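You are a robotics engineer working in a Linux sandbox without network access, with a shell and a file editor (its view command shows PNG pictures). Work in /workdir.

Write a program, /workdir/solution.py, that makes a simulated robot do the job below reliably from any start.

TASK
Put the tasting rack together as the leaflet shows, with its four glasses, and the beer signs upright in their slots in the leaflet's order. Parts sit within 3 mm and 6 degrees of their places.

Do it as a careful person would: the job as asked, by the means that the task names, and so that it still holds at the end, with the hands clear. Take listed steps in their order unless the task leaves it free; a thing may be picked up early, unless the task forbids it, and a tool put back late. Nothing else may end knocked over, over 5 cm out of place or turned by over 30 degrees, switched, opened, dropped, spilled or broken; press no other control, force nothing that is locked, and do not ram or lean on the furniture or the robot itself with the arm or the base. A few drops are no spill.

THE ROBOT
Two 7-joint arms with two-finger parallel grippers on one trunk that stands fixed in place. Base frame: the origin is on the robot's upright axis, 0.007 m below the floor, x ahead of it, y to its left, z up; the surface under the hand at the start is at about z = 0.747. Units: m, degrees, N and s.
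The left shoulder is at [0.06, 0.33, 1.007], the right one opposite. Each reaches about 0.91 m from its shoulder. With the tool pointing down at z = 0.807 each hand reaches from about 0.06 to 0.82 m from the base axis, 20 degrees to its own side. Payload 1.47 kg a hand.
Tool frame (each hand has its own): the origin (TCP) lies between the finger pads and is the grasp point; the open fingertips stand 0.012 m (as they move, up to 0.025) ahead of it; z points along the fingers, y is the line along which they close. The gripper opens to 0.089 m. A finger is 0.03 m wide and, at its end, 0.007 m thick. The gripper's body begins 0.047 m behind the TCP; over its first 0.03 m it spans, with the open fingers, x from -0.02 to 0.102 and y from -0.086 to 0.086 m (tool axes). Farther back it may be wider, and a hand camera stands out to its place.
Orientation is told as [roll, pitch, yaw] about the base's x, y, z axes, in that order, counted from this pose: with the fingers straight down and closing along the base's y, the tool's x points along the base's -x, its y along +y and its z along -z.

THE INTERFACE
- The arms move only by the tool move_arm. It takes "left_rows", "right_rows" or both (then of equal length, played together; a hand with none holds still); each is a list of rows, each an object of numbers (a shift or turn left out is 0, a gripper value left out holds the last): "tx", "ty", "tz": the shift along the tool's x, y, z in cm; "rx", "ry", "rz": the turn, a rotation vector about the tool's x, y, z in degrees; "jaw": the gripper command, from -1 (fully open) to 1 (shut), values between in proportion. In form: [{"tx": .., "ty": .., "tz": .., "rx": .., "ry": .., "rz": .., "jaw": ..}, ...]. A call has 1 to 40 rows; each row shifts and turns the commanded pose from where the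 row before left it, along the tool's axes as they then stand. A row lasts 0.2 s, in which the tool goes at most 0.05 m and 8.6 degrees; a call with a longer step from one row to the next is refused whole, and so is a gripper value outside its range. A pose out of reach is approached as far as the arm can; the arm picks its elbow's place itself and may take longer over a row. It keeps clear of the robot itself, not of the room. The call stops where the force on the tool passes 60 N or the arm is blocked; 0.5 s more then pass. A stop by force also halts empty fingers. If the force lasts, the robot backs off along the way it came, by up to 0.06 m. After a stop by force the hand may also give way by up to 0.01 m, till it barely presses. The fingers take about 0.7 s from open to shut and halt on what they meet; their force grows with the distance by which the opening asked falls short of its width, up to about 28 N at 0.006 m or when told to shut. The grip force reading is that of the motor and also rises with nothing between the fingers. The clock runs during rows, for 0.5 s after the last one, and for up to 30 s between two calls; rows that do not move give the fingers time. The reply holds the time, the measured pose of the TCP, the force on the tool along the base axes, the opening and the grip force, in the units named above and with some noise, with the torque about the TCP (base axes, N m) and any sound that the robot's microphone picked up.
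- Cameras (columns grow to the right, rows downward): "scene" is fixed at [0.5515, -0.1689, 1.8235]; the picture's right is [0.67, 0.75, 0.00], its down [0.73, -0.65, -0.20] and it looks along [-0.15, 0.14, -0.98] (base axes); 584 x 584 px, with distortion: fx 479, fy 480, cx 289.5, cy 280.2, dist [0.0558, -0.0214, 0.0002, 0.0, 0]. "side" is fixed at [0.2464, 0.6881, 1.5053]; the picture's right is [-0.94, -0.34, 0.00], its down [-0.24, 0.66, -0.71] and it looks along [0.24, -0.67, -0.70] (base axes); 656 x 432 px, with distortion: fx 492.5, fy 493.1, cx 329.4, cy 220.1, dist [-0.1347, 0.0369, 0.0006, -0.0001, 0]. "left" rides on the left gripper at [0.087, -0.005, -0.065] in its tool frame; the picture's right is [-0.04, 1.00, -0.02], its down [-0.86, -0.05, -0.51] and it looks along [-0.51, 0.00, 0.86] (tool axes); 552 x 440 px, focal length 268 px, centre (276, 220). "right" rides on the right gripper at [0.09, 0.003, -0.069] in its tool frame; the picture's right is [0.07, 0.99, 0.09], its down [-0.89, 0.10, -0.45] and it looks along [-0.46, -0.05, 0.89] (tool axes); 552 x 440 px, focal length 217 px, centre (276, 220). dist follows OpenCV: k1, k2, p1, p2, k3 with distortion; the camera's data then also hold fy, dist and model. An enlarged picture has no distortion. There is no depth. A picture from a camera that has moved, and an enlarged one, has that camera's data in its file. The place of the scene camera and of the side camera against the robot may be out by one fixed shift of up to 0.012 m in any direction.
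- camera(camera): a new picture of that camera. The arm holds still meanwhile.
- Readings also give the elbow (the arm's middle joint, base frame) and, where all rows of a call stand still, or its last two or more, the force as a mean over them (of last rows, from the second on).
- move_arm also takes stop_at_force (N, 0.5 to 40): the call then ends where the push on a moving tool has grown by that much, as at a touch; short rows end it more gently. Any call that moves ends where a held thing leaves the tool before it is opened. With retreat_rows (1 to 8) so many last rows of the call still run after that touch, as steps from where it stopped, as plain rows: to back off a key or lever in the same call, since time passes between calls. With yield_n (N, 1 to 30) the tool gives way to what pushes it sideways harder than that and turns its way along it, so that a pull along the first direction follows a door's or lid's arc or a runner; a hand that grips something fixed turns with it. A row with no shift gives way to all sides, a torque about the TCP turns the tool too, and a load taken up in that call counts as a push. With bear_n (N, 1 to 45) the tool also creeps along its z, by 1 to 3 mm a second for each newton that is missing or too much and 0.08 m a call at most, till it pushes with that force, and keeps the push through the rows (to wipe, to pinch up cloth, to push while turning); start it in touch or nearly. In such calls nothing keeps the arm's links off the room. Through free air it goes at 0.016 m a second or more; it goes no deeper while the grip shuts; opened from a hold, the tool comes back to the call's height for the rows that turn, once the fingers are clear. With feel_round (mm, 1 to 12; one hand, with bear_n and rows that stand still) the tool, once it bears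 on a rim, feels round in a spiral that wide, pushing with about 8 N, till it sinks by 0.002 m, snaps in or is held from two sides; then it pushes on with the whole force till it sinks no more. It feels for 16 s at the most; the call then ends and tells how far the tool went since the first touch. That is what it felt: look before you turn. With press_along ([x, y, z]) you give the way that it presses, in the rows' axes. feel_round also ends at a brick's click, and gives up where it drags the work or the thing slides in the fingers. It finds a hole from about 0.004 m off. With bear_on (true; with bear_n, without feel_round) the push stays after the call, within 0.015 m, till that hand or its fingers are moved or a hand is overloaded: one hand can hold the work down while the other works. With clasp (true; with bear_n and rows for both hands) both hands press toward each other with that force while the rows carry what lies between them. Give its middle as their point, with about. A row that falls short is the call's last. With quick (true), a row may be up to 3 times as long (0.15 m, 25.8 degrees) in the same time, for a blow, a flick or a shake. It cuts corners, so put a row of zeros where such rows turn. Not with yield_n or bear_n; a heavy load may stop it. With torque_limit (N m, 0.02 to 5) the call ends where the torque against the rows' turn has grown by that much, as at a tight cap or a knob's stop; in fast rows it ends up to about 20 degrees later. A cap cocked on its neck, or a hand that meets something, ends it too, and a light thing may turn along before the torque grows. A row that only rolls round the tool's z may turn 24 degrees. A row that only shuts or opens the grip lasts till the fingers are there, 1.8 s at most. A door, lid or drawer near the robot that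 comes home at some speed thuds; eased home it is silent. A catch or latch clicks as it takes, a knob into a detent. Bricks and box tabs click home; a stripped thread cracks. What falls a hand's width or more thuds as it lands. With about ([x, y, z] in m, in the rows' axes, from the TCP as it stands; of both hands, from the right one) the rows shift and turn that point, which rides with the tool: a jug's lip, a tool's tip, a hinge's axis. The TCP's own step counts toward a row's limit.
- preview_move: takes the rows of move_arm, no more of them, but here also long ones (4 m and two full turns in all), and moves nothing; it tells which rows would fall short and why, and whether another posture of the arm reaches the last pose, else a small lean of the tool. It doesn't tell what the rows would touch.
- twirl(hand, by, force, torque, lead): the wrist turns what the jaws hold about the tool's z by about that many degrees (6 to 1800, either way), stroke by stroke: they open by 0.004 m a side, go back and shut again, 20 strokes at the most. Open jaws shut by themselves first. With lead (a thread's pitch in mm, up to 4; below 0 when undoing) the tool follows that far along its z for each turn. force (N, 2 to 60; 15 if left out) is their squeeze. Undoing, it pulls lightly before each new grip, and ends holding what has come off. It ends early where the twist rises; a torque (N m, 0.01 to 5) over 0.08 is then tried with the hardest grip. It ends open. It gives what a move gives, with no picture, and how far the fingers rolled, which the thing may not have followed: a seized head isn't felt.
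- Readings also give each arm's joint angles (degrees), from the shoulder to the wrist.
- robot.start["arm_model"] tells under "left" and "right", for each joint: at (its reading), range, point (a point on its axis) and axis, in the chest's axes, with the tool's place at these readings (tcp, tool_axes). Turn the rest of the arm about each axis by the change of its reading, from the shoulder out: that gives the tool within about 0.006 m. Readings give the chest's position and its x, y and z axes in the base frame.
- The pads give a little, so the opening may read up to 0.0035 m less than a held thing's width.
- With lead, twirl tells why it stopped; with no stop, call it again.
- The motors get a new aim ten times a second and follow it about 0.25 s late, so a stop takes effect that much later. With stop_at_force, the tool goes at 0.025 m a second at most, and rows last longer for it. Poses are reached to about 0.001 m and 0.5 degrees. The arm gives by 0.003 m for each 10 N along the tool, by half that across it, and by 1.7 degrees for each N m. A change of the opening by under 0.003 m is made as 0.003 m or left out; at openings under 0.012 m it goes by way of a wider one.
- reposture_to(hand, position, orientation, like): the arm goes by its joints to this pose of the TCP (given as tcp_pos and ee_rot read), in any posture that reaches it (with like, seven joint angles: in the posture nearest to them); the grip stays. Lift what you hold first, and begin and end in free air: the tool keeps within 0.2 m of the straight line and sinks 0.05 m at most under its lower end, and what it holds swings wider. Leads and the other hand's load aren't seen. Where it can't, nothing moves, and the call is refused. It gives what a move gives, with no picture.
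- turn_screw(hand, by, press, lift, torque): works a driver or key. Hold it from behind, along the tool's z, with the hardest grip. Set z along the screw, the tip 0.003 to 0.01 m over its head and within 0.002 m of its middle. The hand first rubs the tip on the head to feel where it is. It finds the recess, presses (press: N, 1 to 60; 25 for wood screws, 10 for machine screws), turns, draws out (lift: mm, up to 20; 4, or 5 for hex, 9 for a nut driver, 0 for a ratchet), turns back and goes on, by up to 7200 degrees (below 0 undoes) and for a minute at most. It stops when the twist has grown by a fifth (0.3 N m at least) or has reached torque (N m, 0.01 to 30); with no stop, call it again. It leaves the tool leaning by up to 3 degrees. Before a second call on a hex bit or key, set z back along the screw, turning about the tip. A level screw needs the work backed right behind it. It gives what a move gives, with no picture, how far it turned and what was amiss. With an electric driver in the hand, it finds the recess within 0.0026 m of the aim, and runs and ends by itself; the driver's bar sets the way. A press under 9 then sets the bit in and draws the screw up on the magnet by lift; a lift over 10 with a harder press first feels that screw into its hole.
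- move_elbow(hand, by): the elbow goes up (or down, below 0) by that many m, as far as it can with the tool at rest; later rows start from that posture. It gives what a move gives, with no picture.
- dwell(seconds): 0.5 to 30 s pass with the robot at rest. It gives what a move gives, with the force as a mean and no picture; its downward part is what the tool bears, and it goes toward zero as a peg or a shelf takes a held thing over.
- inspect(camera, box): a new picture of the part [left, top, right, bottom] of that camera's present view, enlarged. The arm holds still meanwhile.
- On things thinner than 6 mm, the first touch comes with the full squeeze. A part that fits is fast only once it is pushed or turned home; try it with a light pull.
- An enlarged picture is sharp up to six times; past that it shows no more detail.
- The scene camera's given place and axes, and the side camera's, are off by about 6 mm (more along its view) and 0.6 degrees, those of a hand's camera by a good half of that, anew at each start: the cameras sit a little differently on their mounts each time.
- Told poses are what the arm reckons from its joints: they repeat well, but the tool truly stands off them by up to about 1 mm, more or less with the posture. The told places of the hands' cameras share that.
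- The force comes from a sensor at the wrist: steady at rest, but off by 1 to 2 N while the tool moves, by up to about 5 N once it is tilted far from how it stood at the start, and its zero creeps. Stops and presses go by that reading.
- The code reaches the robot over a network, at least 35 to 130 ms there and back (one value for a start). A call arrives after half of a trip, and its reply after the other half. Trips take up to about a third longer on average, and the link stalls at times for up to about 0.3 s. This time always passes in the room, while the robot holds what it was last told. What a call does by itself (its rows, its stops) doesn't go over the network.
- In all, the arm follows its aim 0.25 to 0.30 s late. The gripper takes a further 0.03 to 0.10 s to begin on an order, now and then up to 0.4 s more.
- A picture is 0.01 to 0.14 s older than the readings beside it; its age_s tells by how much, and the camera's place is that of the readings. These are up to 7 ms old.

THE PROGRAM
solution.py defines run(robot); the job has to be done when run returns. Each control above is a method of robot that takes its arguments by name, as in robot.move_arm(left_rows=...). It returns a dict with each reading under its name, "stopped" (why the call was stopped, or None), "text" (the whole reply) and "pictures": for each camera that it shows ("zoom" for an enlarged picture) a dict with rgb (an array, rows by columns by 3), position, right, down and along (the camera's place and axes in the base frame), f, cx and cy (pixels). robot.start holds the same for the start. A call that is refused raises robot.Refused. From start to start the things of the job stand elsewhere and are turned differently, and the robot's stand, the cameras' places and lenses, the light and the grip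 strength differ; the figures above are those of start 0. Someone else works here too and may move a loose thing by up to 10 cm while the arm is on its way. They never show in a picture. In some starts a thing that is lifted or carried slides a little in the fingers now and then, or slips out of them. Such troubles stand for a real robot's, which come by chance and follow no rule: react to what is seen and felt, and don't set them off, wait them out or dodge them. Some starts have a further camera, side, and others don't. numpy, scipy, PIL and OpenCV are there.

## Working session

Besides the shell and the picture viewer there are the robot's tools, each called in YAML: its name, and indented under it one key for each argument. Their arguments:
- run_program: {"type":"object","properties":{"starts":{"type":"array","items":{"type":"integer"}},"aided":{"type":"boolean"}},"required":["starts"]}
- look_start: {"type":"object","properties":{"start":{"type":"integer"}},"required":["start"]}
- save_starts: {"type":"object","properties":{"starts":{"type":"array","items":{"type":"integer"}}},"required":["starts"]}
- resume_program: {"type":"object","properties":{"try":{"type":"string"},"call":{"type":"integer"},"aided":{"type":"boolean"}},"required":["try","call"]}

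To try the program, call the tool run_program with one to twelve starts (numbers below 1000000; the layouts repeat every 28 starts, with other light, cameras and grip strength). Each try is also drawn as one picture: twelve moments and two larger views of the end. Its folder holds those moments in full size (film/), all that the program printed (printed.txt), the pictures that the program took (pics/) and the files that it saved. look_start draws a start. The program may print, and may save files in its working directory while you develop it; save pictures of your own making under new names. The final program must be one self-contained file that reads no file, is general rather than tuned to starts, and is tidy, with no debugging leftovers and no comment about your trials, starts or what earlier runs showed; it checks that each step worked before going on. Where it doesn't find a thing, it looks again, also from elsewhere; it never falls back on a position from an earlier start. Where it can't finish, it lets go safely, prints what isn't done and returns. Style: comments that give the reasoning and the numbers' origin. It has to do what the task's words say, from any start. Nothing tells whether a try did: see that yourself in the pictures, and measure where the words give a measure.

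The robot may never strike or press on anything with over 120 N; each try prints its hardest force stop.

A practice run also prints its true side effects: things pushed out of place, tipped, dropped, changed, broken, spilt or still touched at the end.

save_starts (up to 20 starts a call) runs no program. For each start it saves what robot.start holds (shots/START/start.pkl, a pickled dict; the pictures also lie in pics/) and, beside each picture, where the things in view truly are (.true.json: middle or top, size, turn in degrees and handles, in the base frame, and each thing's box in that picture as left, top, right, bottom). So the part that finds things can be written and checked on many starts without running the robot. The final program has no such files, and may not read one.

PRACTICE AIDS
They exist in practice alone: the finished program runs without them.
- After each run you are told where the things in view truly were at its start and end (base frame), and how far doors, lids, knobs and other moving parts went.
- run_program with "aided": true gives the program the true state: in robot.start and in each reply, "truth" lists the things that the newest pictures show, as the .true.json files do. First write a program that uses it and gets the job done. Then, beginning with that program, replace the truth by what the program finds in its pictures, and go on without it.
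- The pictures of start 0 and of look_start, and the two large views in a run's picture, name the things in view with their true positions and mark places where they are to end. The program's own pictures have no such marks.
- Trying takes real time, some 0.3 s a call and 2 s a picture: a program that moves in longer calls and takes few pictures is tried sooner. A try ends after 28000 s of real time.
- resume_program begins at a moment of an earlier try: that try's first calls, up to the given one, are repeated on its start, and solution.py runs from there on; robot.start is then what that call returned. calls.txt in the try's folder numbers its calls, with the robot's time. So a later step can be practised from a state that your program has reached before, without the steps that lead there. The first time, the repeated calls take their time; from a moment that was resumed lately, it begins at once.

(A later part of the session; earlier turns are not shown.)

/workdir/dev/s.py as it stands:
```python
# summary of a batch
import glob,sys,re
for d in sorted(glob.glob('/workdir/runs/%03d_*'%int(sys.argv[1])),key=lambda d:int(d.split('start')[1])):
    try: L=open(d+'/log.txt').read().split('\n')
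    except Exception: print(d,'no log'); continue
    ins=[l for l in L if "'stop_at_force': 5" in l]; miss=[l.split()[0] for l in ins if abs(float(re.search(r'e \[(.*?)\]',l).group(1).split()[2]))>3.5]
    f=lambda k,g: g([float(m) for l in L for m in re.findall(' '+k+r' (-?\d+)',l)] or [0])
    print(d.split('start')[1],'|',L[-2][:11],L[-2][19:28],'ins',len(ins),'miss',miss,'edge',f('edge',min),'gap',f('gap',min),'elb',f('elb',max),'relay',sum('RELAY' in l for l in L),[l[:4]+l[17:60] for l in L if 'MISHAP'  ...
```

run_program:
  starts: [29,33,39,64,124,41,42,43,44,45,46,47]
  aided: true

```text
start 29: the program ran to its end; ended at 455 s after 248 calls; force stops 0; side effects: none; picture: runs/026_start29/film.png
truly, at the start (base frame, m): tasting paddle middle [0.45, 0.063, 0.749], turned 81.0 degrees; rack upright middle [0.385, -0.348, 0.779], turned 86.0 degrees; rack upright middle [0.487, -0.355, 0.779], turned 86.0 degrees; glass rail middle [0.579, 0.124, 0.758], turned 107.0 degrees; tasting glass middle [0.287, 0.117, 0.787], turned -171.0 degrees; tasting glass middle [0.489, 0.472, 0.787], turned 28.0 degrees; tasting glass middle [0.391, 0.385, 0.787], turned 105.0 degrees; tasting glass middle [0.632, 0.336, 0.787], turned -2.0 degrees; red beer sign middle [0.416, -0.268, 0.771], turned 86.0 degrees; green beer sign middle [0.363, -0.264, 0.771], turned 86.0 degrees; yellow beer sign middle [0.521, -0.276, 0.771], turned -94.0 degrees; black beer sign middle [0.468, -0.272, 0.771], turned -94.0 degrees; wooden rest middle [0.577, 0.102, 0.746], turned -99.0 degrees; slotted block middle [0.439, -0.306, 0.749], turned -94.0 degrees
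truly, at the end (base frame, m): tasting paddle middle [0.45, 0.063, 0.749], turned 81.0 degrees; rack upright middle [0.4, -0.121, 0.779], turned 81.0 degrees; rack upright middle [0.448, 0.172, 0.779], turned 81.0 degrees; glass rail middle [0.424, 0.026, 0.805], turned 81.0 degrees; tasting glass middle [0.441, 0.124, 0.805], turned -180.0 degrees; tasting glass middle [0.408, -0.073, 0.805], turned 21.0 degrees; tasting glass middle [0.419, -0.008, 0.805], turned 97.0 degrees; tasting glass middle [0.43, 0.059, 0.805], turned -12.0 degrees; red beer sign middle [0.464, -0.083, 0.771], turned 80.0 degrees; green beer sign middle [0.475, -0.016, 0.771], turned 81.0 degrees; yellow beer sign middle [0.486, 0.05, 0.771], turned -99.0 degrees; black beer sign middle [0.497, 0.117, 0.771], turned -99.0 degrees; rack leaflet middle [0.777, -0.019, 0.867], turned -85.0 degrees; wooden rest middle [0.577, 0.103, 0.746], turned -99.0 degrees; slotted block middle [0.439, -0.306, 0.749], turned -94.0 degrees
The rack is complete.
OK bygr u[(0.3), (0.3)] r[(0.7)] s[(1.5), (1.0), (1.2), (0.8)] g[(1.2), (0.7), (0.6), (1.1)]

start 33: the program ran to its end; ended at 446 s after 267 calls; force stops 0; side effects: none; picture: runs/026_start33/film.png
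truly, at the start (base frame, m): tasting paddle middle [0.463, -0.012, 0.743], turned -75.0 degrees; rack upright middle [0.584, -0.352, 0.772], turned 94.0 degrees; rack upright middle [0.682, -0.345, 0.772], turned 94.0 degrees; glass rail middle [0.649, -0.009, 0.749], turned 90.0 degrees; tasting glass middle [0.609, 0.29, 0.78], turned -39.0 degrees; tasting glass middle [0.293, 0.408, 0.78], turned -24.0 degrees; tasting glass middle [0.315, 0.226, 0.78], turned 78.0 degrees; tasting glass middle [0.469, 0.392, 0.78], turned -146.0 degrees; red beer sign middle [0.704, -0.265, 0.764], turned 94.0 degrees; green beer sign middle [0.602, -0.272, 0.764], turned -86.0 degrees; yellow beer sign middle [0.551, -0.275, 0.764], turned -86.0 degrees; black beer sign middle [0.653, -0.269, 0.764], turned 94.0 degrees; wooden rest middle [0.619, 0.018, 0.74], turned -87.0 degrees; rack leaflet middle [0.803, 0.132, 0.861], turned -85.0 degrees
truly, at the end (base frame, m): tasting paddle middle [0.463, -0.012, 0.743], turned -75.0 degrees; rack upright middle [0.434, 0.17, 0.772], turned 105.0 degrees; rack upright middle [0.509, -0.107, 0.772], turned 105.0 degrees; glass rail middle [0.472, 0.031, 0.797], turned 105.0 degrees; tasting glass middle [0.446, 0.125, 0.797], turned -53.0 degrees; tasting glass middle [0.499, -0.062, 0.797], turned 21.0 degrees; tasting glass middle [0.464, 0.062, 0.797], turned 64.0 degrees; tasting glass middle [0.48, -0.001, 0.797], turned -160.0 degrees; red beer sign middle [0.393, 0.111, 0.764], turned 105.0 degrees; green beer sign middle [0.41, 0.048, 0.764], turned -75.0 degrees; yellow beer sign middle [0.427, -0.014, 0.764], turned -75.0 degrees; black beer sign middle [0.444, -0.076, 0.764], turned 106.0 degrees; wooden rest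 middle [0.619, 0.018, 0.74], turned -87.0 degrees; rack leaflet middle [0.803, 0.132, 0.861], turned -85.0 degrees; slotted block middle [0.63, -0.305, 0.743], turned -86.0 degrees
Looking again: the glass is not where it should be.
The rack is complete.
OK bygr u[(0.6), (0.6)] r[(1.0)] s[(0.4), (0.2), (0.5), (0.5)] g[(2.2), (1.3), (1.2), (0.2)]

start 39: the program ran to its end; ended at 496 s after 273 calls; force stops 0; side effects: none; picture: runs/026_start39/film.png
truly, at the start (base frame, m): tasting paddle middle [0.544, 0.017, 0.753], turned -103.0 degrees; rack upright middle [0.536, -0.321, 0.781], turned -96.0 degrees; rack upright middle [0.629, -0.333, 0.781], turned 82.0 degrees; glass rail middle [0.715, 0.045, 0.762], turned 61.0 degrees; tasting glass middle [0.749, 0.264, 0.788], turned 130.0 degrees; tasting glass middle [0.547, 0.347, 0.788], turned -112.0 degrees; tasting glass middle [0.46, 0.227, 0.788], turned 25.0 degrees; tasting glass middle [0.65, 0.394, 0.788], turned 5.0 degrees; red beer sign middle [0.616, -0.256, 0.773], turned -98.0 degrees; green beer sign middle [0.52, -0.243, 0.773], turned 82.0 degrees; yellow beer sign middle [0.568, -0.249, 0.773], turned 82.0 degrees; black beer sign middle [0.665, -0.262, 0.773], turned -98.0 degrees; slotted block middle [0.588, -0.285, 0.753], turned -98.0 degrees; wooden rest middle [0.691, 0.036, 0.751], turned -104.0 degrees
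truly, at the end (base frame, m): tasting paddle middle [0.546, 0.018, 0.753], turned -103.0 degrees; rack upright middle [0.605, 0.183, 0.781], turned -103.0 degrees; rack upright middle [0.542, -0.083, 0.781], turned 77.0 degrees; glass rail middle [0.574, 0.05, 0.805], turned 77.0 degrees; tasting glass middle [0.567, 0.02, 0.805], turned 148.0 degrees; tasting glass middle [0.595, 0.14, 0.805], turned -125.0 degrees; tasting glass middle [0.581, 0.08, 0.805], turned 16.0 degrees; tasting glass middle [0.553, -0.041, 0.805], turned -8.0 degrees; red beer sign middle [0.543, 0.152, 0.773], turned -104.0 degrees; green beer sign middle [0.529, 0.092, 0.773], turned 76.0 degrees; yellow beer sign middle [0.515, 0.032, 0.773], turned 77.0 degrees; black beer sign middle [0.501, -0.029, 0.773], turned -103.0 degrees; wooden rest middle [0.69, 0.036, 0.751], turned -104.0 degrees; slotted block middle [0.588, -0.285, 0.753], turned -98.0 degrees; rack leaflet middle [0.923, 0.045, 0.886], turned -96.0 degrees
The rack is complete.
OK bygr u[(0.4), (0.4)] r[(0.8)] s[(1.2), (0.7), (0.8), (1.0)] g[(1.3), (0.6), (0.4), (0.3)]

start 64: the program ran to its end; ended at 466 s after 267 calls; force stops 0; side effects: none; picture: runs/026_start64/film.png
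truly, at the start (base frame, m): tasting paddle middle [0.409, -0.033, 0.743], turned -84.0 degrees; rack upright middle [0.348, -0.466, 0.772], turned 110.0 degrees; rack upright middle [0.442, -0.431, 0.772], turned 110.0 degrees; glass rail middle [0.656, -0.203, 0.749], turned -79.0 degrees; tasting glass middle [0.432, 0.317, 0.781], turned 89.0 degrees; tasting glass middle [0.555, 0.243, 0.781], turned 21.0 degrees; tasting glass middle [0.607, 0.351, 0.781], turned 21.0 degrees; tasting glass middle [0.709, 0.165, 0.781], turned -105.0 degrees; red beer sign middle [0.343, -0.382, 0.764], turned 110.0 degrees; green beer sign middle [0.392, -0.364, 0.764], turned -70.0 degrees; yellow beer sign middle [0.294, -0.4, 0.764], turned -70.0 degrees; black beer sign middle [0.441, -0.347, 0.764], turned 110.0 degrees; slotted block middle [0.38, -0.406, 0.743], turned -70.0 degrees; wooden rest middle [0.619, -0.142, 0.741], turned -100.0 degrees; rack leaflet middle [0.85, -0.125, 0.871], turned -95.0 degrees
truly, at the end (base frame, m): tasting paddle middle [0.409, -0.032, 0.743], turned -84.0 degrees; rack upright middle [0.41, 0.155, 0.772], turned 96.0 degrees; rack upright middle [0.44, -0.136, 0.772], turned 96.0 degrees; glass rail middle [0.425, 0.01, 0.798], turned -84.0 degrees; tasting glass middle [0.422, 0.043, 0.799], turned 95.0 degrees; tasting glass middle [0.428, -0.024, 0.799], turned 27.0 degrees; tasting glass middle [0.435, -0.09, 0.799], turned 27.0 degrees; tasting glass middle [0.416, 0.108, 0.799], turned -68.0 degrees; red beer sign middle [0.359, 0.103, 0.764], turned -84.0 degrees; green beer sign middle [0.366, 0.037, 0.764], turned -84.0 degrees; yellow beer sign middle [0.373, -0.029, 0.764], turned -83.0 degrees; black beer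 sign middle [0.38, -0.094, 0.764], turned 96.0 degrees; wooden rest middle [0.618, -0.142, 0.741], turned -100.0 degrees; slotted block middle [0.38, -0.407, 0.743], turned -69.0 degrees; rack leaflet middle [0.85, -0.125, 0.871], turned -95.0 degrees
Looking again: the glass is not where it should be.
The rack is complete.
OK bygr u[(0.5), (0.5)] r[(0.9)] s[(0.9), (0.2), (0.4), (0.8)] g[(1.5), (1.3), (1.3), (1.6)]

start 124: the program ran to its end; ended at 434 s after 251 calls; force stops 0; side effects: none; picture: runs/026_start124/film.png
truly, at the start (base frame, m): tasting paddle middle [0.31, 0.119, 0.74], turned 84.0 degrees; rack upright middle [0.354, -0.365, 0.772], turned 64.0 degrees; rack upright middle [0.451, -0.412, 0.772], turned -117.0 degrees; glass rail middle [0.539, -0.023, 0.747], turned 70.0 degrees; tasting glass middle [0.456, 0.221, 0.78], turned 26.0 degrees; tasting glass middle [0.656, 0.403, 0.78], turned -105.0 degrees; tasting glass middle [0.554, 0.283, 0.78], turned 10.0 degrees; tasting glass middle [0.471, 0.352, 0.78], turned -100.0 degrees; red beer sign middle [0.364, -0.274, 0.763], turned 64.0 degrees; green beer sign middle [0.465, -0.323, 0.763], turned -116.0 degrees; yellow beer sign middle [0.516, -0.347, 0.763], turned -116.0 degrees; black beer sign middle [0.414, -0.298, 0.763], turned 64.0 degrees; wooden rest middle [0.564, 0.045, 0.736], turned -91.0 degrees; rack leaflet middle [0.731, -0.08, 0.857], turned -95.0 degrees; slotted block middle [0.423, -0.345, 0.74], turned -116.0 degrees
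truly, at the end (base frame, m): tasting paddle middle [0.31, 0.12, 0.74], turned 84.0 degrees; rack upright middle [0.267, -0.077, 0.772], turned 83.0 degrees; rack upright middle [0.302, 0.236, 0.772], turned -96.0 degrees; glass rail middle [0.285, 0.08, 0.8], turned 84.0 degrees; tasting glass middle [0.298, 0.186, 0.8], turned 18.0 degrees; tasting glass middle [0.272, -0.027, 0.8], turned -111.0 degrees; tasting glass middle [0.289, 0.115, 0.8], turned 4.0 degrees; tasting glass middle [0.281, 0.044, 0.8], turned -106.0 degrees; red beer sign middle [0.332, -0.034, 0.763], turned 84.0 degrees; green beer sign middle [0.34, 0.037, 0.763], turned -96.0 degrees; yellow beer sign middle [0.348, 0.107, 0.763], turned -97.0 degrees; black beer sign middle [0.356, 0.179, 0.763], turned 84.0 degrees; wooden rest middle [0.564, 0.045, 0.736], turned -91.0 degrees; slotted block middle [0.423, -0.344, 0.74], turned -116.0 degrees; rack leaflet middle [0.731, -0.08, 0.857], turned -95.0 degrees
Looking again: the glass is not where it should be.
The rack is complete.
OK bygr u[(0.2), (0.2)] r[(0.8)] s[(0.4), (1.3), (0.7), (0.8)] g[(1.7), (0.7), (0.6), (0.8)]

start 41: the program ran to its end; ended at 517 s after 286 calls; force stops 1, the hardest at 60 N; side effects: none; picture: runs/026_start41/film.png
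truly, at the start (base frame, m): tasting paddle middle [0.496, 0.166, 0.739], turned -91.0 degrees; rack upright middle [0.428, -0.222, 0.768], turned 93.0 degrees; rack upright middle [0.528, -0.217, 0.768], turned 93.0 degrees; glass rail middle [0.721, 0.096, 0.736], turned -86.0 degrees; tasting glass middle [0.385, 0.344, 0.776], turned 59.0 degrees; tasting glass middle [0.362, 0.479, 0.776], turned 118.0 degrees; tasting glass middle [0.574, 0.534, 0.776], turned -94.0 degrees; tasting glass middle [0.58, 0.46, 0.776], turned 147.0 degrees; red beer sign middle [0.395, -0.144, 0.76], turned -87.0 degrees; green beer sign middle [0.447, -0.141, 0.76], turned 93.0 degrees; yellow beer sign middle [0.499, -0.138, 0.76], turned 93.0 degrees; black beer sign middle [0.551, -0.135, 0.76], turned -87.0 degrees; slotted block middle [0.475, -0.174, 0.739], turned -87.0 degrees; wooden rest middle [0.643, 0.192, 0.737], turned 94.0 degrees
truly, at the end (base frame, m): tasting paddle middle [0.496, 0.167, 0.739], turned -91.0 degrees; rack upright middle [0.519, 0.352, 0.768], turned 89.0 degrees; rack upright middle [0.514, 0.06, 0.768], turned 89.0 degrees; glass rail middle [0.517, 0.206, 0.794], turned -91.0 degrees; tasting glass middle [0.52, 0.305, 0.795], turned 56.0 degrees; tasting glass middle [0.517, 0.173, 0.795], turned 116.0 degrees; tasting glass middle [0.516, 0.107, 0.795], turned -95.0 degrees; tasting glass middle [0.519, 0.239, 0.795], turned 140.0 degrees; red beer sign middle [0.463, 0.307, 0.76], turned -91.0 degrees; green beer sign middle [0.461, 0.241, 0.76], turned 89.0 degrees; yellow beer sign middle [0.46, 0.175, 0.76], turned 89.0 degrees; black beer sign middle [0.459, 0.108, 0.76], turned -91.0 degrees; wooden rest middle [0.643,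 0.192, 0.737], turned 94.0 degrees; slotted block middle [0.475, -0.174, 0.739], turned -87.0 degrees; rack leaflet middle [0.873, 0.221, 0.867], turned -89.0 degrees
Looking again: the glass did not come up.
The rack is complete.
OK bygr u[(0.4), (0.4)] r[(0.9)] s[(0.3), (1.1), (1.0), (1.2)] g[(1.6), (1.5), (2.2), (2.1)]

start 42: the program ran to its end; ended at 517 s after 302 calls; force stops 0; side effects: none; picture: runs/026_start42/film.png
truly, at the start (base frame, m): tasting paddle middle [0.512, 0.123, 0.751], turned -79.0 degrees; rack upright middle [0.586, -0.212, 0.779], turned -87.0 degrees; rack upright middle [0.683, -0.209, 0.779], turned 92.0 degrees; glass rail middle [0.676, 0.188, 0.757], turned 103.0 degrees; tasting glass middle [0.595, 0.48, 0.787], turned 29.0 degrees; tasting glass middle [0.415, 0.484, 0.787], turned 7.0 degrees; tasting glass middle [0.457, 0.375, 0.787], turned 143.0 degrees; tasting glass middle [0.605, 0.592, 0.787], turned 131.0 degrees; red beer sign middle [0.607, -0.134, 0.771], turned -88.0 degrees; green beer sign middle [0.657, -0.132, 0.771], turned 92.0 degrees; yellow beer sign middle [0.708, -0.131, 0.771], turned -88.0 degrees; black beer sign middle [0.557, -0.135, 0.771], turned 92.0 degrees; slotted block middle [0.633, -0.167, 0.751], turned -88.0 degrees; wooden rest middle [0.634, 0.229, 0.748], turned -82.0 degrees
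truly, at the end (base frame, m): tasting paddle middle [0.512, 0.123, 0.751], turned -79.0 degrees; rack upright middle [0.498, 0.304, 0.779], turned 101.0 degrees; rack upright middle [0.55, 0.026, 0.779], turned 100.0 degrees; glass rail middle [0.524, 0.165, 0.804], turned 101.0 degrees; tasting glass middle [0.506, 0.259, 0.804], turned 44.0 degrees; tasting glass middle [0.53, 0.133, 0.804], turned 18.0 degrees; tasting glass middle [0.519, 0.196, 0.804], turned 152.0 degrees; tasting glass middle [0.543, 0.07, 0.804], turned 142.0 degrees; red beer sign middle [0.453, 0.249, 0.771], turned -79.0 degrees; green beer sign middle [0.464, 0.186, 0.771], turned 101.0 degrees; yellow beer sign middle [0.477, 0.124, 0.771], turned -79.0 degrees; black beer sign middle [0.489, 0.061, 0.771], turned 101.0 degrees; wooden rest middle [0.634, 0.229, 0.748], turned -82.0 degrees; slotted block middle [0.634, -0.167, 0.751], turned -88.0 degrees; rack leaflet middle [0.867, 0.168, 0.872], turned -80.0 degrees
Looking again: the upright is not where it should be.
Looking again: the glass is not where it should be.
The rack is complete.
OK bygr u[(0.8), (0.8)] r[(1.1)] s[(0.8), (0.7), (1.3), (0.7)] g[(1.8), (0.8), (1.0), (0.5)]

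start 43: the program ran to its end; ended at 495 s after 250 calls; force stops 0; side effects: none; picture: runs/026_start43/film.png
truly, at the start (base frame, m): tasting paddle middle [0.513, 0.05, 0.756], turned -73.0 degrees; rack upright middle [0.618, -0.341, 0.787], turned 125.0 degrees; rack upright middle [0.705, -0.281, 0.787], turned 123.0 degrees; glass rail middle [0.615, 0.162, 0.766], turned -66.0 degrees; tasting glass middle [0.468, 0.463, 0.796], turned 164.0 degrees; tasting glass middle [0.357, 0.505, 0.796], turned -172.0 degrees; tasting glass middle [0.34, 0.232, 0.796], turned 98.0 degrees; tasting glass middle [0.553, 0.513, 0.796], turned -25.0 degrees; red beer sign middle [0.591, -0.257, 0.779], turned -55.0 degrees; green beer sign middle [0.681, -0.195, 0.779], turned -55.0 degrees; yellow beer sign middle [0.546, -0.289, 0.779], turned -55.0 degrees; black beer sign middle [0.636, -0.226, 0.779], turned -55.0 degrees; slotted block middle [0.634, -0.272, 0.756], turned -55.0 degrees; wooden rest middle [0.624, 0.153, 0.753], turned -82.0 degrees
truly, at the end (base frame, m): tasting paddle middle [0.513, 0.05, 0.756], turned -73.0 degrees; rack upright middle [0.475, 0.244, 0.787], turned 107.0 degrees; rack upright middle [0.567, -0.05, 0.787], turned 107.0 degrees; glass rail middle [0.521, 0.097, 0.814], turned -73.0 degrees; tasting glass middle [0.512, 0.13, 0.815], turned 152.0 degrees; tasting glass middle [0.552, -0.003, 0.815], turned 176.0 degrees; tasting glass middle [0.532, 0.064, 0.815], turned 84.0 degrees; tasting glass middle [0.491, 0.196, 0.815], turned -37.0 degrees; red beer sign middle [0.434, 0.179, 0.779], turned -73.0 degrees; green beer sign middle [0.453, 0.113, 0.779], turned -73.0 degrees; yellow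 beer sign middle [0.475, 0.046, 0.779], turned -73.0 degrees; black beer sign middle [0.496, -0.02, 0.779], turned -73.0 degrees; wooden rest middle [0.625, 0.153, 0.753], turned -82.0 degrees; slotted block middle [0.634, -0.271, 0.756], turned -56.0 degrees; rack leaflet middle [0.794, 0.282, 0.876], turned -90.0 degrees
The rack is complete.
OK bygr u[(0.5), (0.5)] r[(1.2)] s[(0.4), (0.4), (1.5), (0.5)] g[(0.8), (0.9), (1.5), (1.4)]

start 44: the program ran to its end; ended at 448 s after 247 calls; force stops 0; side effects: none; picture: runs/026_start44/film.png
truly, at the start (base frame, m): tasting paddle middle [0.486, -0.045, 0.751], turned -92.0 degrees; rack upright middle [0.555, -0.411, 0.781], turned 79.0 degrees; rack upright middle [0.656, -0.43, 0.781], turned 79.0 degrees; glass rail middle [0.626, 0.076, 0.76], turned 79.0 degrees; tasting glass middle [0.705, 0.31, 0.789], turned 61.0 degrees; tasting glass middle [0.33, 0.189, 0.789], turned -19.0 degrees; tasting glass middle [0.469, 0.438, 0.789], turned -2.0 degrees; tasting glass middle [0.4, 0.28, 0.789], turned -59.0 degrees; red beer sign middle [0.594, -0.335, 0.773], turned -101.0 degrees; green beer sign middle [0.699, -0.355, 0.773], turned -101.0 degrees; yellow beer sign middle [0.647, -0.345, 0.773], turned 79.0 degrees; black beer sign middle [0.542, -0.325, 0.773], turned 79.0 degrees; slotted block middle [0.614, -0.375, 0.751], turned -101.0 degrees; wooden rest middle [0.621, 0.067, 0.748], turned -86.0 degrees
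truly, at the end (base frame, m): tasting paddle middle [0.487, -0.044, 0.751], turned -92.0 degrees; rack upright middle [0.513, 0.146, 0.781], turned 88.0 degrees; rack upright middle [0.504, -0.153, 0.781], turned 88.0 degrees; glass rail middle [0.509, -0.004, 0.808], turned 88.0 degrees; tasting glass middle [0.512, 0.097, 0.808], turned 59.0 degrees; tasting glass middle [0.51, 0.029, 0.808], turned -51.0 degrees; tasting glass middle [0.506, -0.106, 0.808], turned -4.0 degrees; tasting glass middle [0.508, -0.038, 0.808], turned -61.0 degrees; red beer sign middle [0.455, 0.1, 0.773], turned -92.0 degrees; green beer sign middle [0.453, 0.032, 0.773], turned -92.0 degrees; yellow beer sign middle [0.45, -0.035, 0.773], turned 88.0 degrees; black beer sign middle [0.448, -0.103, 0.773], turned 88.0 degrees; wooden rest middle [0.621, 0.067, 0.748], turned -86.0 degrees; rack leaflet middle [0.787, -0.009, 0.875], turned -89.0 degrees; slotted block middle [0.614, -0.375, 0.751], turned -101.0 degrees
The rack is complete.
OK bygr u[(1.1), (1.1)] r[(0.9)] s[(0.7), (0.7), (0.5), (1.1)] g[(1.8), (1.0), (1.2), (0.6)]

start 45: the program ran to its end; ended at 622 s after 317 calls; force stops 0; side effects: none; picture: runs/026_start45/film.png
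truly, at the start (base frame, m): tasting paddle middle [0.484, 0.042, 0.755], turned -102.0 degrees; rack upright middle [0.467, -0.326, 0.782], turned 92.0 degrees; rack upright middle [0.562, -0.322, 0.782], turned 92.0 degrees; glass rail middle [0.668, 0.104, 0.762], turned 99.0 degrees; tasting glass middle [0.423, 0.325, 0.79], turned -20.0 degrees; tasting glass middle [0.615, 0.566, 0.79], turned -17.0 degrees; tasting glass middle [0.352, 0.06, 0.79], turned -15.0 degrees; tasting glass middle [0.519, 0.389, 0.79], turned -119.0 degrees; red beer sign middle [0.536, -0.247, 0.775], turned 92.0 degrees; green beer sign middle [0.437, -0.251, 0.775], turned -87.0 degrees; yellow beer sign middle [0.585, -0.245, 0.775], turned 92.0 degrees; black beer sign middle [0.487, -0.249, 0.775], turned 92.0 degrees; slotted block middle [0.513, -0.281, 0.755], turned -88.0 degrees; wooden rest middle [0.636, 0.125, 0.753], turned 77.0 degrees
truly, at the end (base frame, m): tasting paddle middle [0.484, 0.043, 0.755], turned -103.0 degrees; rack upright middle [0.541, 0.212, 0.782], turned 77.0 degrees; rack upright middle [0.481, -0.06, 0.782], turned 77.0 degrees; glass rail middle [0.511, 0.076, 0.807], turned 77.0 degrees; tasting glass middle [0.491, -0.016, 0.807], turned -32.0 degrees; tasting glass middle [0.504, 0.044, 0.807], turned -26.0 degrees; tasting glass middle [0.531, 0.167, 0.807], turned -30.0 degrees; tasting glass middle [0.519, 0.106, 0.807], turned -132.0 degrees; red beer sign middle [0.48, 0.18, 0.775], turned -102.0 degrees; green beer sign middle [0.466, 0.119, 0.775], turned -103.0 degrees; yellow beer sign middle [0.452, 0.057, 0.775], turned 77.0 degrees; black beer sign middle [0.438, -0.004, 0.775], turned 77.0 degrees; wooden rest middle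 [0.637, 0.125, 0.753], turned 77.0 degrees; slotted block middle [0.512, -0.282, 0.755], turned -88.0 degrees; rack leaflet middle [0.88, 0.103, 0.887], turned -89.0 degrees
Looking again: the sign slipped out of the fingers.
Looking again: the fingers met something on their way to the sign.
The rack is complete.
OK bygr u[(0.7), (0.7)] r[(0.4)] s[(1.1), (0.7), (1.1), (1.1)] g[(0.5), (1.4), (1.4), (1.0)]

start 46: the program ran to its end; ended at 525 s after 300 calls; force stops 0; side effects: none; picture: runs/026_start46/film.png
truly, at the start (base frame, m): tasting paddle middle [0.578, -0.067, 0.743], turned -76.0 degrees; rack upright middle [0.694, -0.469, 0.772], turned 94.0 degrees; rack upright middle [0.797, -0.462, 0.772], turned 94.0 degrees; glass rail middle [0.714, -0.024, 0.752], turned -67.0 degrees; tasting glass middle [0.713, 0.252, 0.781], turned -32.0 degrees; tasting glass middle [0.416, 0.269, 0.781], turned -12.0 degrees; tasting glass middle [0.602, 0.36, 0.781], turned -128.0 degrees; tasting glass middle [0.54, 0.19, 0.781], turned -47.0 degrees; red beer sign middle [0.767, -0.381, 0.764], turned 94.0 degrees; green beer sign middle [0.713, -0.385, 0.764], turned -86.0 degrees; yellow beer sign middle [0.82, -0.378, 0.764], turned 94.0 degrees; black beer sign middle [0.66, -0.389, 0.764], turned -86.0 degrees; wooden rest middle [0.73, -0.018, 0.74], turned -83.0 degrees; slotted block middle [0.742, -0.419, 0.743], turned -86.0 degrees
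truly, at the end (base frame, m): tasting paddle middle [0.578, -0.067, 0.743], turned -76.0 degrees; rack upright middle [0.551, 0.123, 0.772], turned 105.0 degrees; rack upright middle [0.626, -0.168, 0.772], turned 104.0 degrees; glass rail middle [0.589, -0.022, 0.799], turned -75.0 degrees; tasting glass middle [0.564, 0.075, 0.799], turned -18.0 degrees; tasting glass middle [0.614, -0.12, 0.799], turned 2.0 degrees; tasting glass middle [0.597, -0.056, 0.799], turned -113.0 degrees; tasting glass middle [0.58, 0.01, 0.799], turned -32.0 degrees; red beer sign middle [0.508, 0.062, 0.764], turned 104.0 degrees; green beer sign middle [0.525, -0.004, 0.764], turned -76.0 degrees; yellow beer sign middle [0.541, -0.07, 0.764], turned 104.0 degrees; black beer sign middle [0.558, -0.135, 0.764], turned -76.0 degrees; wooden rest middle [0.73, -0.018, 0.74], turned -83.0 degrees; rack leaflet middle [0.904, 0.006, 0.858], turned -82.0 degrees; slotted block middle [0.743, -0.42, 0.743], turned -86.0 degrees
Looking again: the rail slipped out of the fingers.
Looking again: no free way for the left hand.
The rack is complete.
OK bygr u[(1.0), (1.0)] r[(1.2)] s[(0.6), (0.6), (0.7), (0.7)] g[(1.0), (0.7), (0.4), (1.4)]

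start 47: the program ran to its end; ended at 439 s after 247 calls; force stops 0; side effects: none; picture: runs/026_start47/film.png
truly, at the start (base frame, m): tasting paddle middle [0.588, -0.055, 0.743], turned -70.0 degrees; rack upright middle [0.529, -0.417, 0.773], turned 94.0 degrees; rack upright middle [0.629, -0.414, 0.773], turned 92.0 degrees; glass rail middle [0.773, -0.034, 0.752], turned 84.0 degrees; tasting glass middle [0.559, 0.269, 0.781], turned 133.0 degrees; tasting glass middle [0.374, 0.237, 0.781], turned 55.0 degrees; tasting glass middle [0.435, 0.34, 0.781], turned -91.0 degrees; tasting glass middle [0.705, 0.212, 0.781], turned 115.0 degrees; red beer sign middle [0.498, -0.338, 0.765], turned -87.0 degrees; green beer sign middle [0.603, -0.334, 0.765], turned -88.0 degrees; yellow beer sign middle [0.55, -0.336, 0.765], turned 92.0 degrees; black beer sign middle [0.655, -0.333, 0.765], turned 92.0 degrees; slotted block middle [0.578, -0.371, 0.743], turned -88.0 degrees; wooden rest middle [0.741, -0.016, 0.74], turned -85.0 degrees
truly, at the end (base frame, m): tasting paddle middle [0.588, -0.055, 0.743], turned -70.0 degrees; rack upright middle [0.544, 0.128, 0.773], turned 110.0 degrees; rack upright middle [0.644, -0.149, 0.773], turned 110.0 degrees; glass rail middle [0.595, -0.01, 0.799], turned 110.0 degrees; tasting glass middle [0.584, 0.02, 0.799], turned 123.0 degrees; tasting glass middle [0.606, -0.042, 0.799], turned 45.0 degrees; tasting glass middle [0.629, -0.105, 0.799], turned -41.0 degrees; tasting glass middle [0.561, 0.083, 0.799], turned 105.0 degrees; red beer sign middle [0.507, 0.065, 0.765], turned -70.0 degrees; green beer sign middle [0.53, 0.002, 0.765], turned -70.0 degrees; yellow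 beer sign middle [0.552, -0.061, 0.765], turned 110.0 degrees; black beer sign middle [0.575, -0.123, 0.765], turned 110.0 degrees; wooden rest middle [0.739, -0.015, 0.74], turned -85.0 degrees; rack leaflet middle [0.942, -0.045, 0.862], turned -86.0 degrees; slotted block middle [0.577, -0.37, 0.743], turned -88.0 degrees
The rack is complete.
OK bygr u[(0.6), (0.6)] r[(1.1)] s[(0.9), (1.0), (1.0), (1.3)] g[(1.7), (1.1), (1.7), (1.2)]
```

```bash
cd /workdir && ls && wc -l src/*.py && cat dev/build.sh && python3 dev/s.py 26
```

```text
__pycache__
bak
dev
pics
runs
shots
solution.py
src
start0
    94 src/a_geom.py
   204 src/b_shapes.py
   306 src/c_fit.py
   112 src/d_body.py
   359 src/e_find.py
   169 src/f_arm.py
    50 src/g_rig.py
   187 src/h_move.py
   212 src/i_parts.py
   412 src/j_survey.py
   115 src/k_plan.py
   291 src/l_job.py
  2511 total
#!/bin/bash
# usage: dev/build.sh [extra files appended]
cd /workdir; cat src/[a-z]_*.py "$@" > solution.py; python3 -m py_compile solution.py && wc -l solution.py
29 |  245   455  OK bygr u ins 11 miss [] edge 73.0 gap 32.0 elb 48.0 relay 0 []
33 |  264   446  OK bygr u ins 12 miss ['166'] edge 71.0 gap 24.0 elb 40.0 relay 0 [' 198 the glass is not where it should be']
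39 |  270   495  OK bygr u ins 11 miss [] edge 53.0 gap 34.0 elb 50.0 relay 0 []
41 |  283   517  OK bygr u ins 13 miss ['71', '76'] edge -11.0 gap 24.0 elb 45.0 relay 0 [' 218 the glass did not come up']
42 |  299   516  OK bygr u ins 14 miss ['71', '80', '199'] edge 21.0 gap 31.0 elb 78.0 relay 0 ['  74 the upright is not where it should be', '  81 the upright does not go in', ' 231 the glass is not where it should be']
43 |  247   494  OK bygr u ins 11 miss [] edge 18.0 gap 26.0 elb 100.0 relay 0 []
44 |  244   448  OK bygr u ins 11 miss [] edge 63.0 gap 31.0 elb 58.0 relay 0 []
45 |  314   621  OK bygr u ins 11 miss [] edge 41.0 gap 31.0 elb 71.0 relay 1 [' 104 the sign slipped out of the fingers', ' 158 the fingers met something on their way to ']
46 |  297   524  OK bygr u ins 13 miss ['147', '152'] edge 14.0 gap 36.0 elb 88.0 relay 0 ['  82 the rail slipped out of the fingers', ' 265 no free way for the left hand']
47 |  244   438  OK bygr u ins 11 miss [] edge 12.0 gap 27.0 elb 54.0 relay 0 []
64 |  264   466  OK bygr u ins 11 miss [] edge 55.0 gap 39.0 elb 51.0 relay 0 [' 173 the glass is not where it should be']
124 |  248   433  OK bygr u ins 11 miss [] edge 71.0 gap 40.0 elb 40.0 relay 0 [' 165 the glass is not where it should be']
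```

```bash
cd /workdir && cat src/l_job.py
```

```text
# ---------------------------------------------------------------------------
# The job
# ---------------------------------------------------------------------------

# A hole has 1.3 mm of play, so after two misses the aim is varied in such steps (mm): mostly along
# the pads, where the hand's own camera judges worst.
NUDGES = ((0, 0), (0, 0), (1.3, 0), (-1.3, 0), (0, 1), (0, -1), (2.5, 0), (-2.5, 0))
CLOSE = spread(0.6, 0.6, 0.5, 0.6, 0.6, 0.6)           # a part that is right where it is expected


class Assembler(Surveyor):
    def __init__(self, robot):
        super().__init__(robot)
        self.strayed = set()                            # the paddle or the block, once it was missed
        self.places = {}                                # where each part belongs

    # -- measuring ----------------------------------------------------------

    def close_ups(self, points, margin, holder):
        """Pictures of the points from the hands, nearest first, each lined up on the holder if there is one."""
        def distance(arm):
            return norm(self.rig.sight(arm.side).T[:3, 3] - points.mean(0))

        # A camera's aim is good to about 0.15 degrees: too little from afar, unless it can be lined up.
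        views = [self.rig.close_up(arm.side, points, margin) for arm in sorted(self.arms, key=distance)
                 if in_sight(self.rig.sight(arm.side), points) > 0.2 and distance(arm) < (0.8 if holder else 0.42)]
        if holder:
            self.follow_holder(views, holder)
        return views

    def line_up(self, views, holder, prior):
        """Fit the holder, and each picture's own small error. Returns how well the worst picture then agrees."""
        # The rail hides much of the paddle, but its own edges then tie the pictures together.
        # It has 1.3 mm of play each way.
        rails = {part: spread(1, 1, 0.3, 0.3, 0.1, 0.25) for part in self.carry_along(holder) if part is self.rail}
        views = shaded(views, [box for glass in self.glasses for box in glass.bulk()], -0.004)   # glass bends the view
        for view in views:
            view.wobble.T = np.eye(4)
        fit(views, [holder], {holder: prior}, self.known)
        self.carry_along(holder)
        for view in views:
            fit([view], [holder, *rails], {view.wobble: 3 * WOBBLE}, self.known)
        priors = {holder: spread(1.5, 1.5, 0, 0, 0, 0.4), **rails, **{view.wobble: WOBBLE for view in views}}
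        fit(views, [holder, *rails], priors, self.known, search=False)
        shares = [support([view], body, self.known) for view in views for body in (holder, *rails)]
        self.carry_along(holder)
        return min((share for share, count in shares if count >= 12), default=1.0)

    def follow_holder(self, views, holder):
        """Measure where the paddle or the block lies now: they are loose, and a touch may shift them."""
        def agreement(mm):
            holder.T = before
            return self.line_up(views, holder, spread(mm, mm, 0, 0, 0, mm / 3))

        before, results = holder.T, []
        for mm in (0.6, 3, 7):
            results.append((agreement(mm) - 0.01 * mm, mm))   # a larger shift has to fit clearly better
            if results[-1][0] > 0.7:
                return
        if agreement(best_of(results)[1]) < 0.5:
            holder.T = before
            self.carry_along(holder)
            self.strayed.add(holder)
            raise Mishap(f"the {holder.name} is not where it was")

    def measure(self, views, part, *loose):
        expected = part.T
        if self.settle(views, part, expected, np.minimum(loose[0], CLOSE), *loose) < 0.45:
            part.T = expected
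            raise Mishap(f"the {part.name} is not where it should be")

    # -- handling -----------------------------------------------------------

    def over(self, tool, part):
        """The pose above a hold, in the plane of the pads, at which the hand can open fully."""
        way = unit(Z - tool[2, 1] * tool[:3, 1])
        points, boxes = skin(hand_boxes(tool, OPEN) + finger_boxes(tool, OPEN / 2)), self.obstacles(part)
        heights = np.arange(0.045, 0.12, 0.012)
        return frame(way * next((h for h in heights if clearance(points + h * way, boxes) > 0.004), heights[-1])) @ tool

    def pick(self, arm, part, grasp):
        self.travel(arm, self.over(part.T @ grasp.T, part), OPEN)
        views = self.close_ups(part.corners(), 0.04, part.seat and part.seat.holder)
        self.measure(views, part, part.doubt())
        goal = part.T @ grasp.T
        above = self.over(goal, part)
        self.go(arm, straight(arm.command, above, 0.005) + [above] * 3, grasp.width + 2 * grasp.room)
        if grasp.low and abs(part.T[2, 1]) > 0.99:
            # A flat part is only a few mm thick, so the surface is felt for. The tips advance as they close.
            touched = arm.follow(straight(above, shift(z=-0.007) @ goal, 0.003), stop_at_force=3)
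            advance = (fingertip(grasp.width) - fingertip(arm.width)) * -goal[2, 2]
            blocked = arm.tool[2, 3] > goal[2, 3] + 0.002
            self.go(arm, [shift(z=advance + 0.0006) @ arm.tool if touched else goal])
        else:
            blocked = arm.follow(straight(above, goal, 0.004), stop_at_force=6) and arm.tool[2, 3] > goal[2, 3] + 0.003
        if blocked:
            raise Mishap(f"the fingers met something on their way to the {part.name}")
        self.go(arm, [arm.command] * 3, 0.0)
        if not -0.005 < arm.width - grasp.width < 0.005 or arm.width < 0.0012:
            raise Mishap(f"the fingers closed to {arm.width / MM:.0f} mm on the {part.name}")
        arm.load, arm.in_hand, part.seat = part, inverse(arm.tool) @ part.T, None
        goal = arm.command
        if arm.follow(straight(goal, shift(z=part.DEPTH * self.size.mm / 2 + 0.014) @ goal, 0.005), stop_at_force=20):
            arm.follow(straight(arm.command, goal, 0.003) if arm.load else [], stop_at_force=20)
            arm.load = None
            raise Mishap(f"the {part.name} did not come up")

    def aim(self, arm, part, seat):
        """Measure the held part against its hole, and bring it over that. Returns the tool's pose at the seat."""
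        for _ in range(3):
            views = self.close_ups(np.r_[part.corners(), part.corners(seat.T)], 0.025, seat.holder)
            # Between the pads it can only slide in their plane and swing about the closing line.
            closing = np.abs(arm.in_hand[1, :3])
            slid = spread(*(4 - 3.4 * closing), *(0.8 + 5 * closing))
            self.measure(views, part, slid, 2.5 * slid)
            arm.in_hand = inverse(arm.tool) @ part.T
            home = seat.T @ inverse(arm.in_hand)
            if norm(home[:2, 3] - arm.tool[:2, 3]) < 0.004 and norm(six_of(inverse(home) @ arm.tool)[3:]) < 3 * DEG:
                break
            hover = part.hovering(home)
            self.go(arm, straight(arm.command, hover, 0.004) + [hover])
        return home

    def insert(self, arm, part, seat):
        """Lower the part into its hole. It needs no push, so at any touch it is lifted and aimed anew."""
        self.travel(arm, shift(z=0.01) @ part.hovering(seat.T) @ inverse(arm.in_hand))   # it may slide down on the way
        # The hand's own camera looks along its pads, so a view across them adds the most.
        self.watch(arm.other, part.with_hole(seat), [arm.command], along=arm.command[:3, 1], inertia=1.5)
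        for along, across in NUDGES:
            home = self.aim(arm, part, seat)
            home = frame((along * np.cross(home[:3, 1], Z) + across * home[:3, 1]) * MM) @ home
            hover = part.hovering(home)
            self.go(arm, straight(arm.command, hover, 0.004) + [hover])
            arm.follow(straight(hover, shift(z=-0.0015) @ home, 0.002), stop_at_force=5)
            if not arm.load:
                raise Mishap(f"the {part.name} slipped out of the fingers")
            missing, depth = part.T[2, 3] - seat.T[2, 3], part.DEPTH * self.size.mm
            if missing < min(0.3 * depth, 0.005):       # the hole guides it from there
                return
            self.go(arm, straight(arm.command, hover, 0.005))
            if missing < 0.5 * depth:                   # the aim was right, so the hold is what is wrong
                break
        raise Mishap(f"the {part.name} does not go in")

    def lower(self, arm, distance):
        """Lower the hand till what it holds touches."""
        arm.follow(straight(arm.command, shift(z=-distance) @ arm.command, 0.003), stop_at_force=3)

    def put(self, arm, part, seat):
        if seat.holder:
            self.insert(arm, part, seat)
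        else:
            self.travel(arm, shift(z=0.025) @ seat.T @ inverse(arm.in_hand))
            self.lower(arm, 0.032)
        self.let_go(arm, part)

    def let_go(self, arm, part):
        """Open a little, as neighbours may stand close, rise, and open fully."""
        arm.load = None
        self.go(arm, [arm.command] * 3, arm.width + 2 * LET_GO + 0.002)
        self.go(arm, straight(arm.command, shift(z=0.01) @ self.over(arm.command, part), 0.01))
        self.go(arm, [arm.command] * 3, OPEN)

    def inspect(self, part, seat):
        self.measure(self.close_ups(part.corners(), 0.025, seat.holder), part, spread(1.5, 1.5, 2, 2, 2, 2))
        if seat.holder and part.sits_in(seat):
            part.seat = Seat(part.T, seat.holder)

    def bring(self, part, leg):
        _, arm, grasp, part.T, seat = leg
        origin = part.seat or Seat(part.T)
        take, arrival = self.over(part.T @ grasp.T, part), part.hovering(seat.T) @ grasp.T
        busy = arm.sweep(arm.command, take) + arm.sweep(take, arrival)
        self.watch(arm.other, part.with_hole(seat), busy, along=arrival[:3, 1])
        self.pick(arm, part, grasp)
        try:
            self.put(arm, part, seat)
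        finally:
            # A part that could not be fitted goes back: into its slot, or else just onto that place.
            for back in (origin, Seat(origin.T)):
                with contextlib.suppress(Mishap):
                    if arm.load:
                        self.put(arm, part, back)
        self.inspect(part, seat)

    def free_hands(self):
        """Set down whatever is still held, and get the fingers out from among the things."""
        for arm in self.arms:
            part = arm.load
            if part:
                self.lower(arm, part.corners()[:, 2].min() - self.table_z + 0.01)
            if arm.width < OPEN - 0.003:
                with contextlib.suppress(Mishap):
                    self.let_go(arm, part)

    def install(self, part, seat, lost=False):
        """Bring a part into its seat; returns whether it sits there. After a mishap the things are found anew."""
        self.places[part] = seat
        failures, origin, patience = collections.Counter(), part.T, 12
        while patience > 0:
            leg = None
            try:
                for holder in list(self.strayed):
                    self.find_again(holder)
                if lost:
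                    self.locate(part, [origin, seat.T])
                    lost = False
                if part.sits_in(seat):
                    part.seat = Seat(part.T, seat.holder)
                    return True
                leg, origin = Planner(self, part, failures).first_leg(seat), part.T
                self.bring(part, leg)
            except Mishap as mishap:
                print(f"Looking again: {mishap}.")
                self.free_hands()
                lost = True
                if leg:
                    blame = 4.0 if isinstance(mishap, Impasse) else 0.3
                    failures.update({(leg.arm, leg.grasp.kind): blame, leg.arm: blame / 3})
            patience -= 1 if leg else 5                 # where nothing was moved, another round finds little new
        return False

    def install_all(self, places):
        """One of the leaflet's steps. A part that can't be got at is tried again when the others are out of its way."""
        for part, seat in [place for place in places if not self.install(*place)]:
            if not self.install(part, seat, lost=True):
                raise Mishap(f"the {part.name} could not be fitted")

    def find_again(self, holder):
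        views = [self.look_round(at_height(holder.T[:2, 3], self.table_z)), self.rig.picture("scene")]
        self.search(holder.name, lambda newest: self.find_holder(newest, holder), views)
        self.strayed.remove(holder)

    # -- the leaflet's steps ------------------------------------------------

    def assemble(self):
        """Uprights, rail, signs, glasses. Far places come first, so that near ones can serve as stops."""
        paddle = self.paddle

        def far_first(places):
            return sorted(places, key=lambda place: -norm(place[1].T[:3, 3] - self.block.T[:3, 3]))

        mortises = [Seat(paddle.at(x, RACK_Y, 0, 90), paddle) for x in (-MORTISE_X, MORTISE_X)]
        self.install_all(far_first(zip(self.uprights, mortises)))
        first, second = (upright.at(z=UPRIGHT[2] + RAIL[2])[:3, 3] for upright in self.uprights)
        across, on_rest = flat((first + second) / 2, np.arctan2(*(second - first)[1::-1])), self.rail.T[:3, 3]
        self.install_all([(self.rail, Seat(across, paddle))])
        self.map_rest([self.look_round(on_rest), self.rig.picture("scene")], on_rest)   # all of it shows now
        self.install_all(far_first(zip(self.signs, [Seat(paddle.at(x, SLOT_Y), paddle) for x in STATIONS])))
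        holes = [flat([*self.rail.at(x)[:2, 3], paddle.T[2, 3]], yaw_of(self.rail.T)) for x in STATIONS]
        self.install_all(zip(self.glasses, [Seat(hole, paddle) for hole in holes]))

    def seems_in_place(self, views, part):
        """Whether the pictures still show a part as it was put. What is out of their sight was checked then."""
        expected = part.T
        share, count = support(views, part, self.known)
        confirmed = count < 12 or share > 0.55 or self.settle(views, part, expected, CLOSE) > 0.6
        part.T = expected
        return confirmed

    def review(self):
        """Draw both hands well back and look the rack over; whatever is not seen in its place is seen to."""
        for arm in self.arms:
            self.watch(arm, self.paddle.corners()[:8], [arm.other.command], stands=HIGH_STANDS)
        views = self.close_ups(np.concatenate([part.corners() for part in self.parts]), 0.02, self.paddle)
        # The rail hides the uprights, but it could not be in its place without them.
        amiss = [part for part in (self.rail, *self.signs, *self.glasses) if not self.seems_in_place(views, part)]
        for part in amiss:
            self.install(part, self.places[part], lost=True)
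        return not amiss

    def unfinished(self):
        return [part.name for part in self.parts
                if not (part.seat and part in self.places and part.sits_in(self.places[part]))]


def run(robot):
    job = Assembler(robot)
    try:
        job.survey()
        job.assemble()
        if not job.review():
            job.review()
    except (Mishap, robot.Refused) as mishap:
        print(f"Giving up: {mishap}.")
    finally:
        job.free_hands()
    missing = job.unfinished()
    print(f"Not in place: {', '.join(missing)}." if missing else "The rack is complete.")
```

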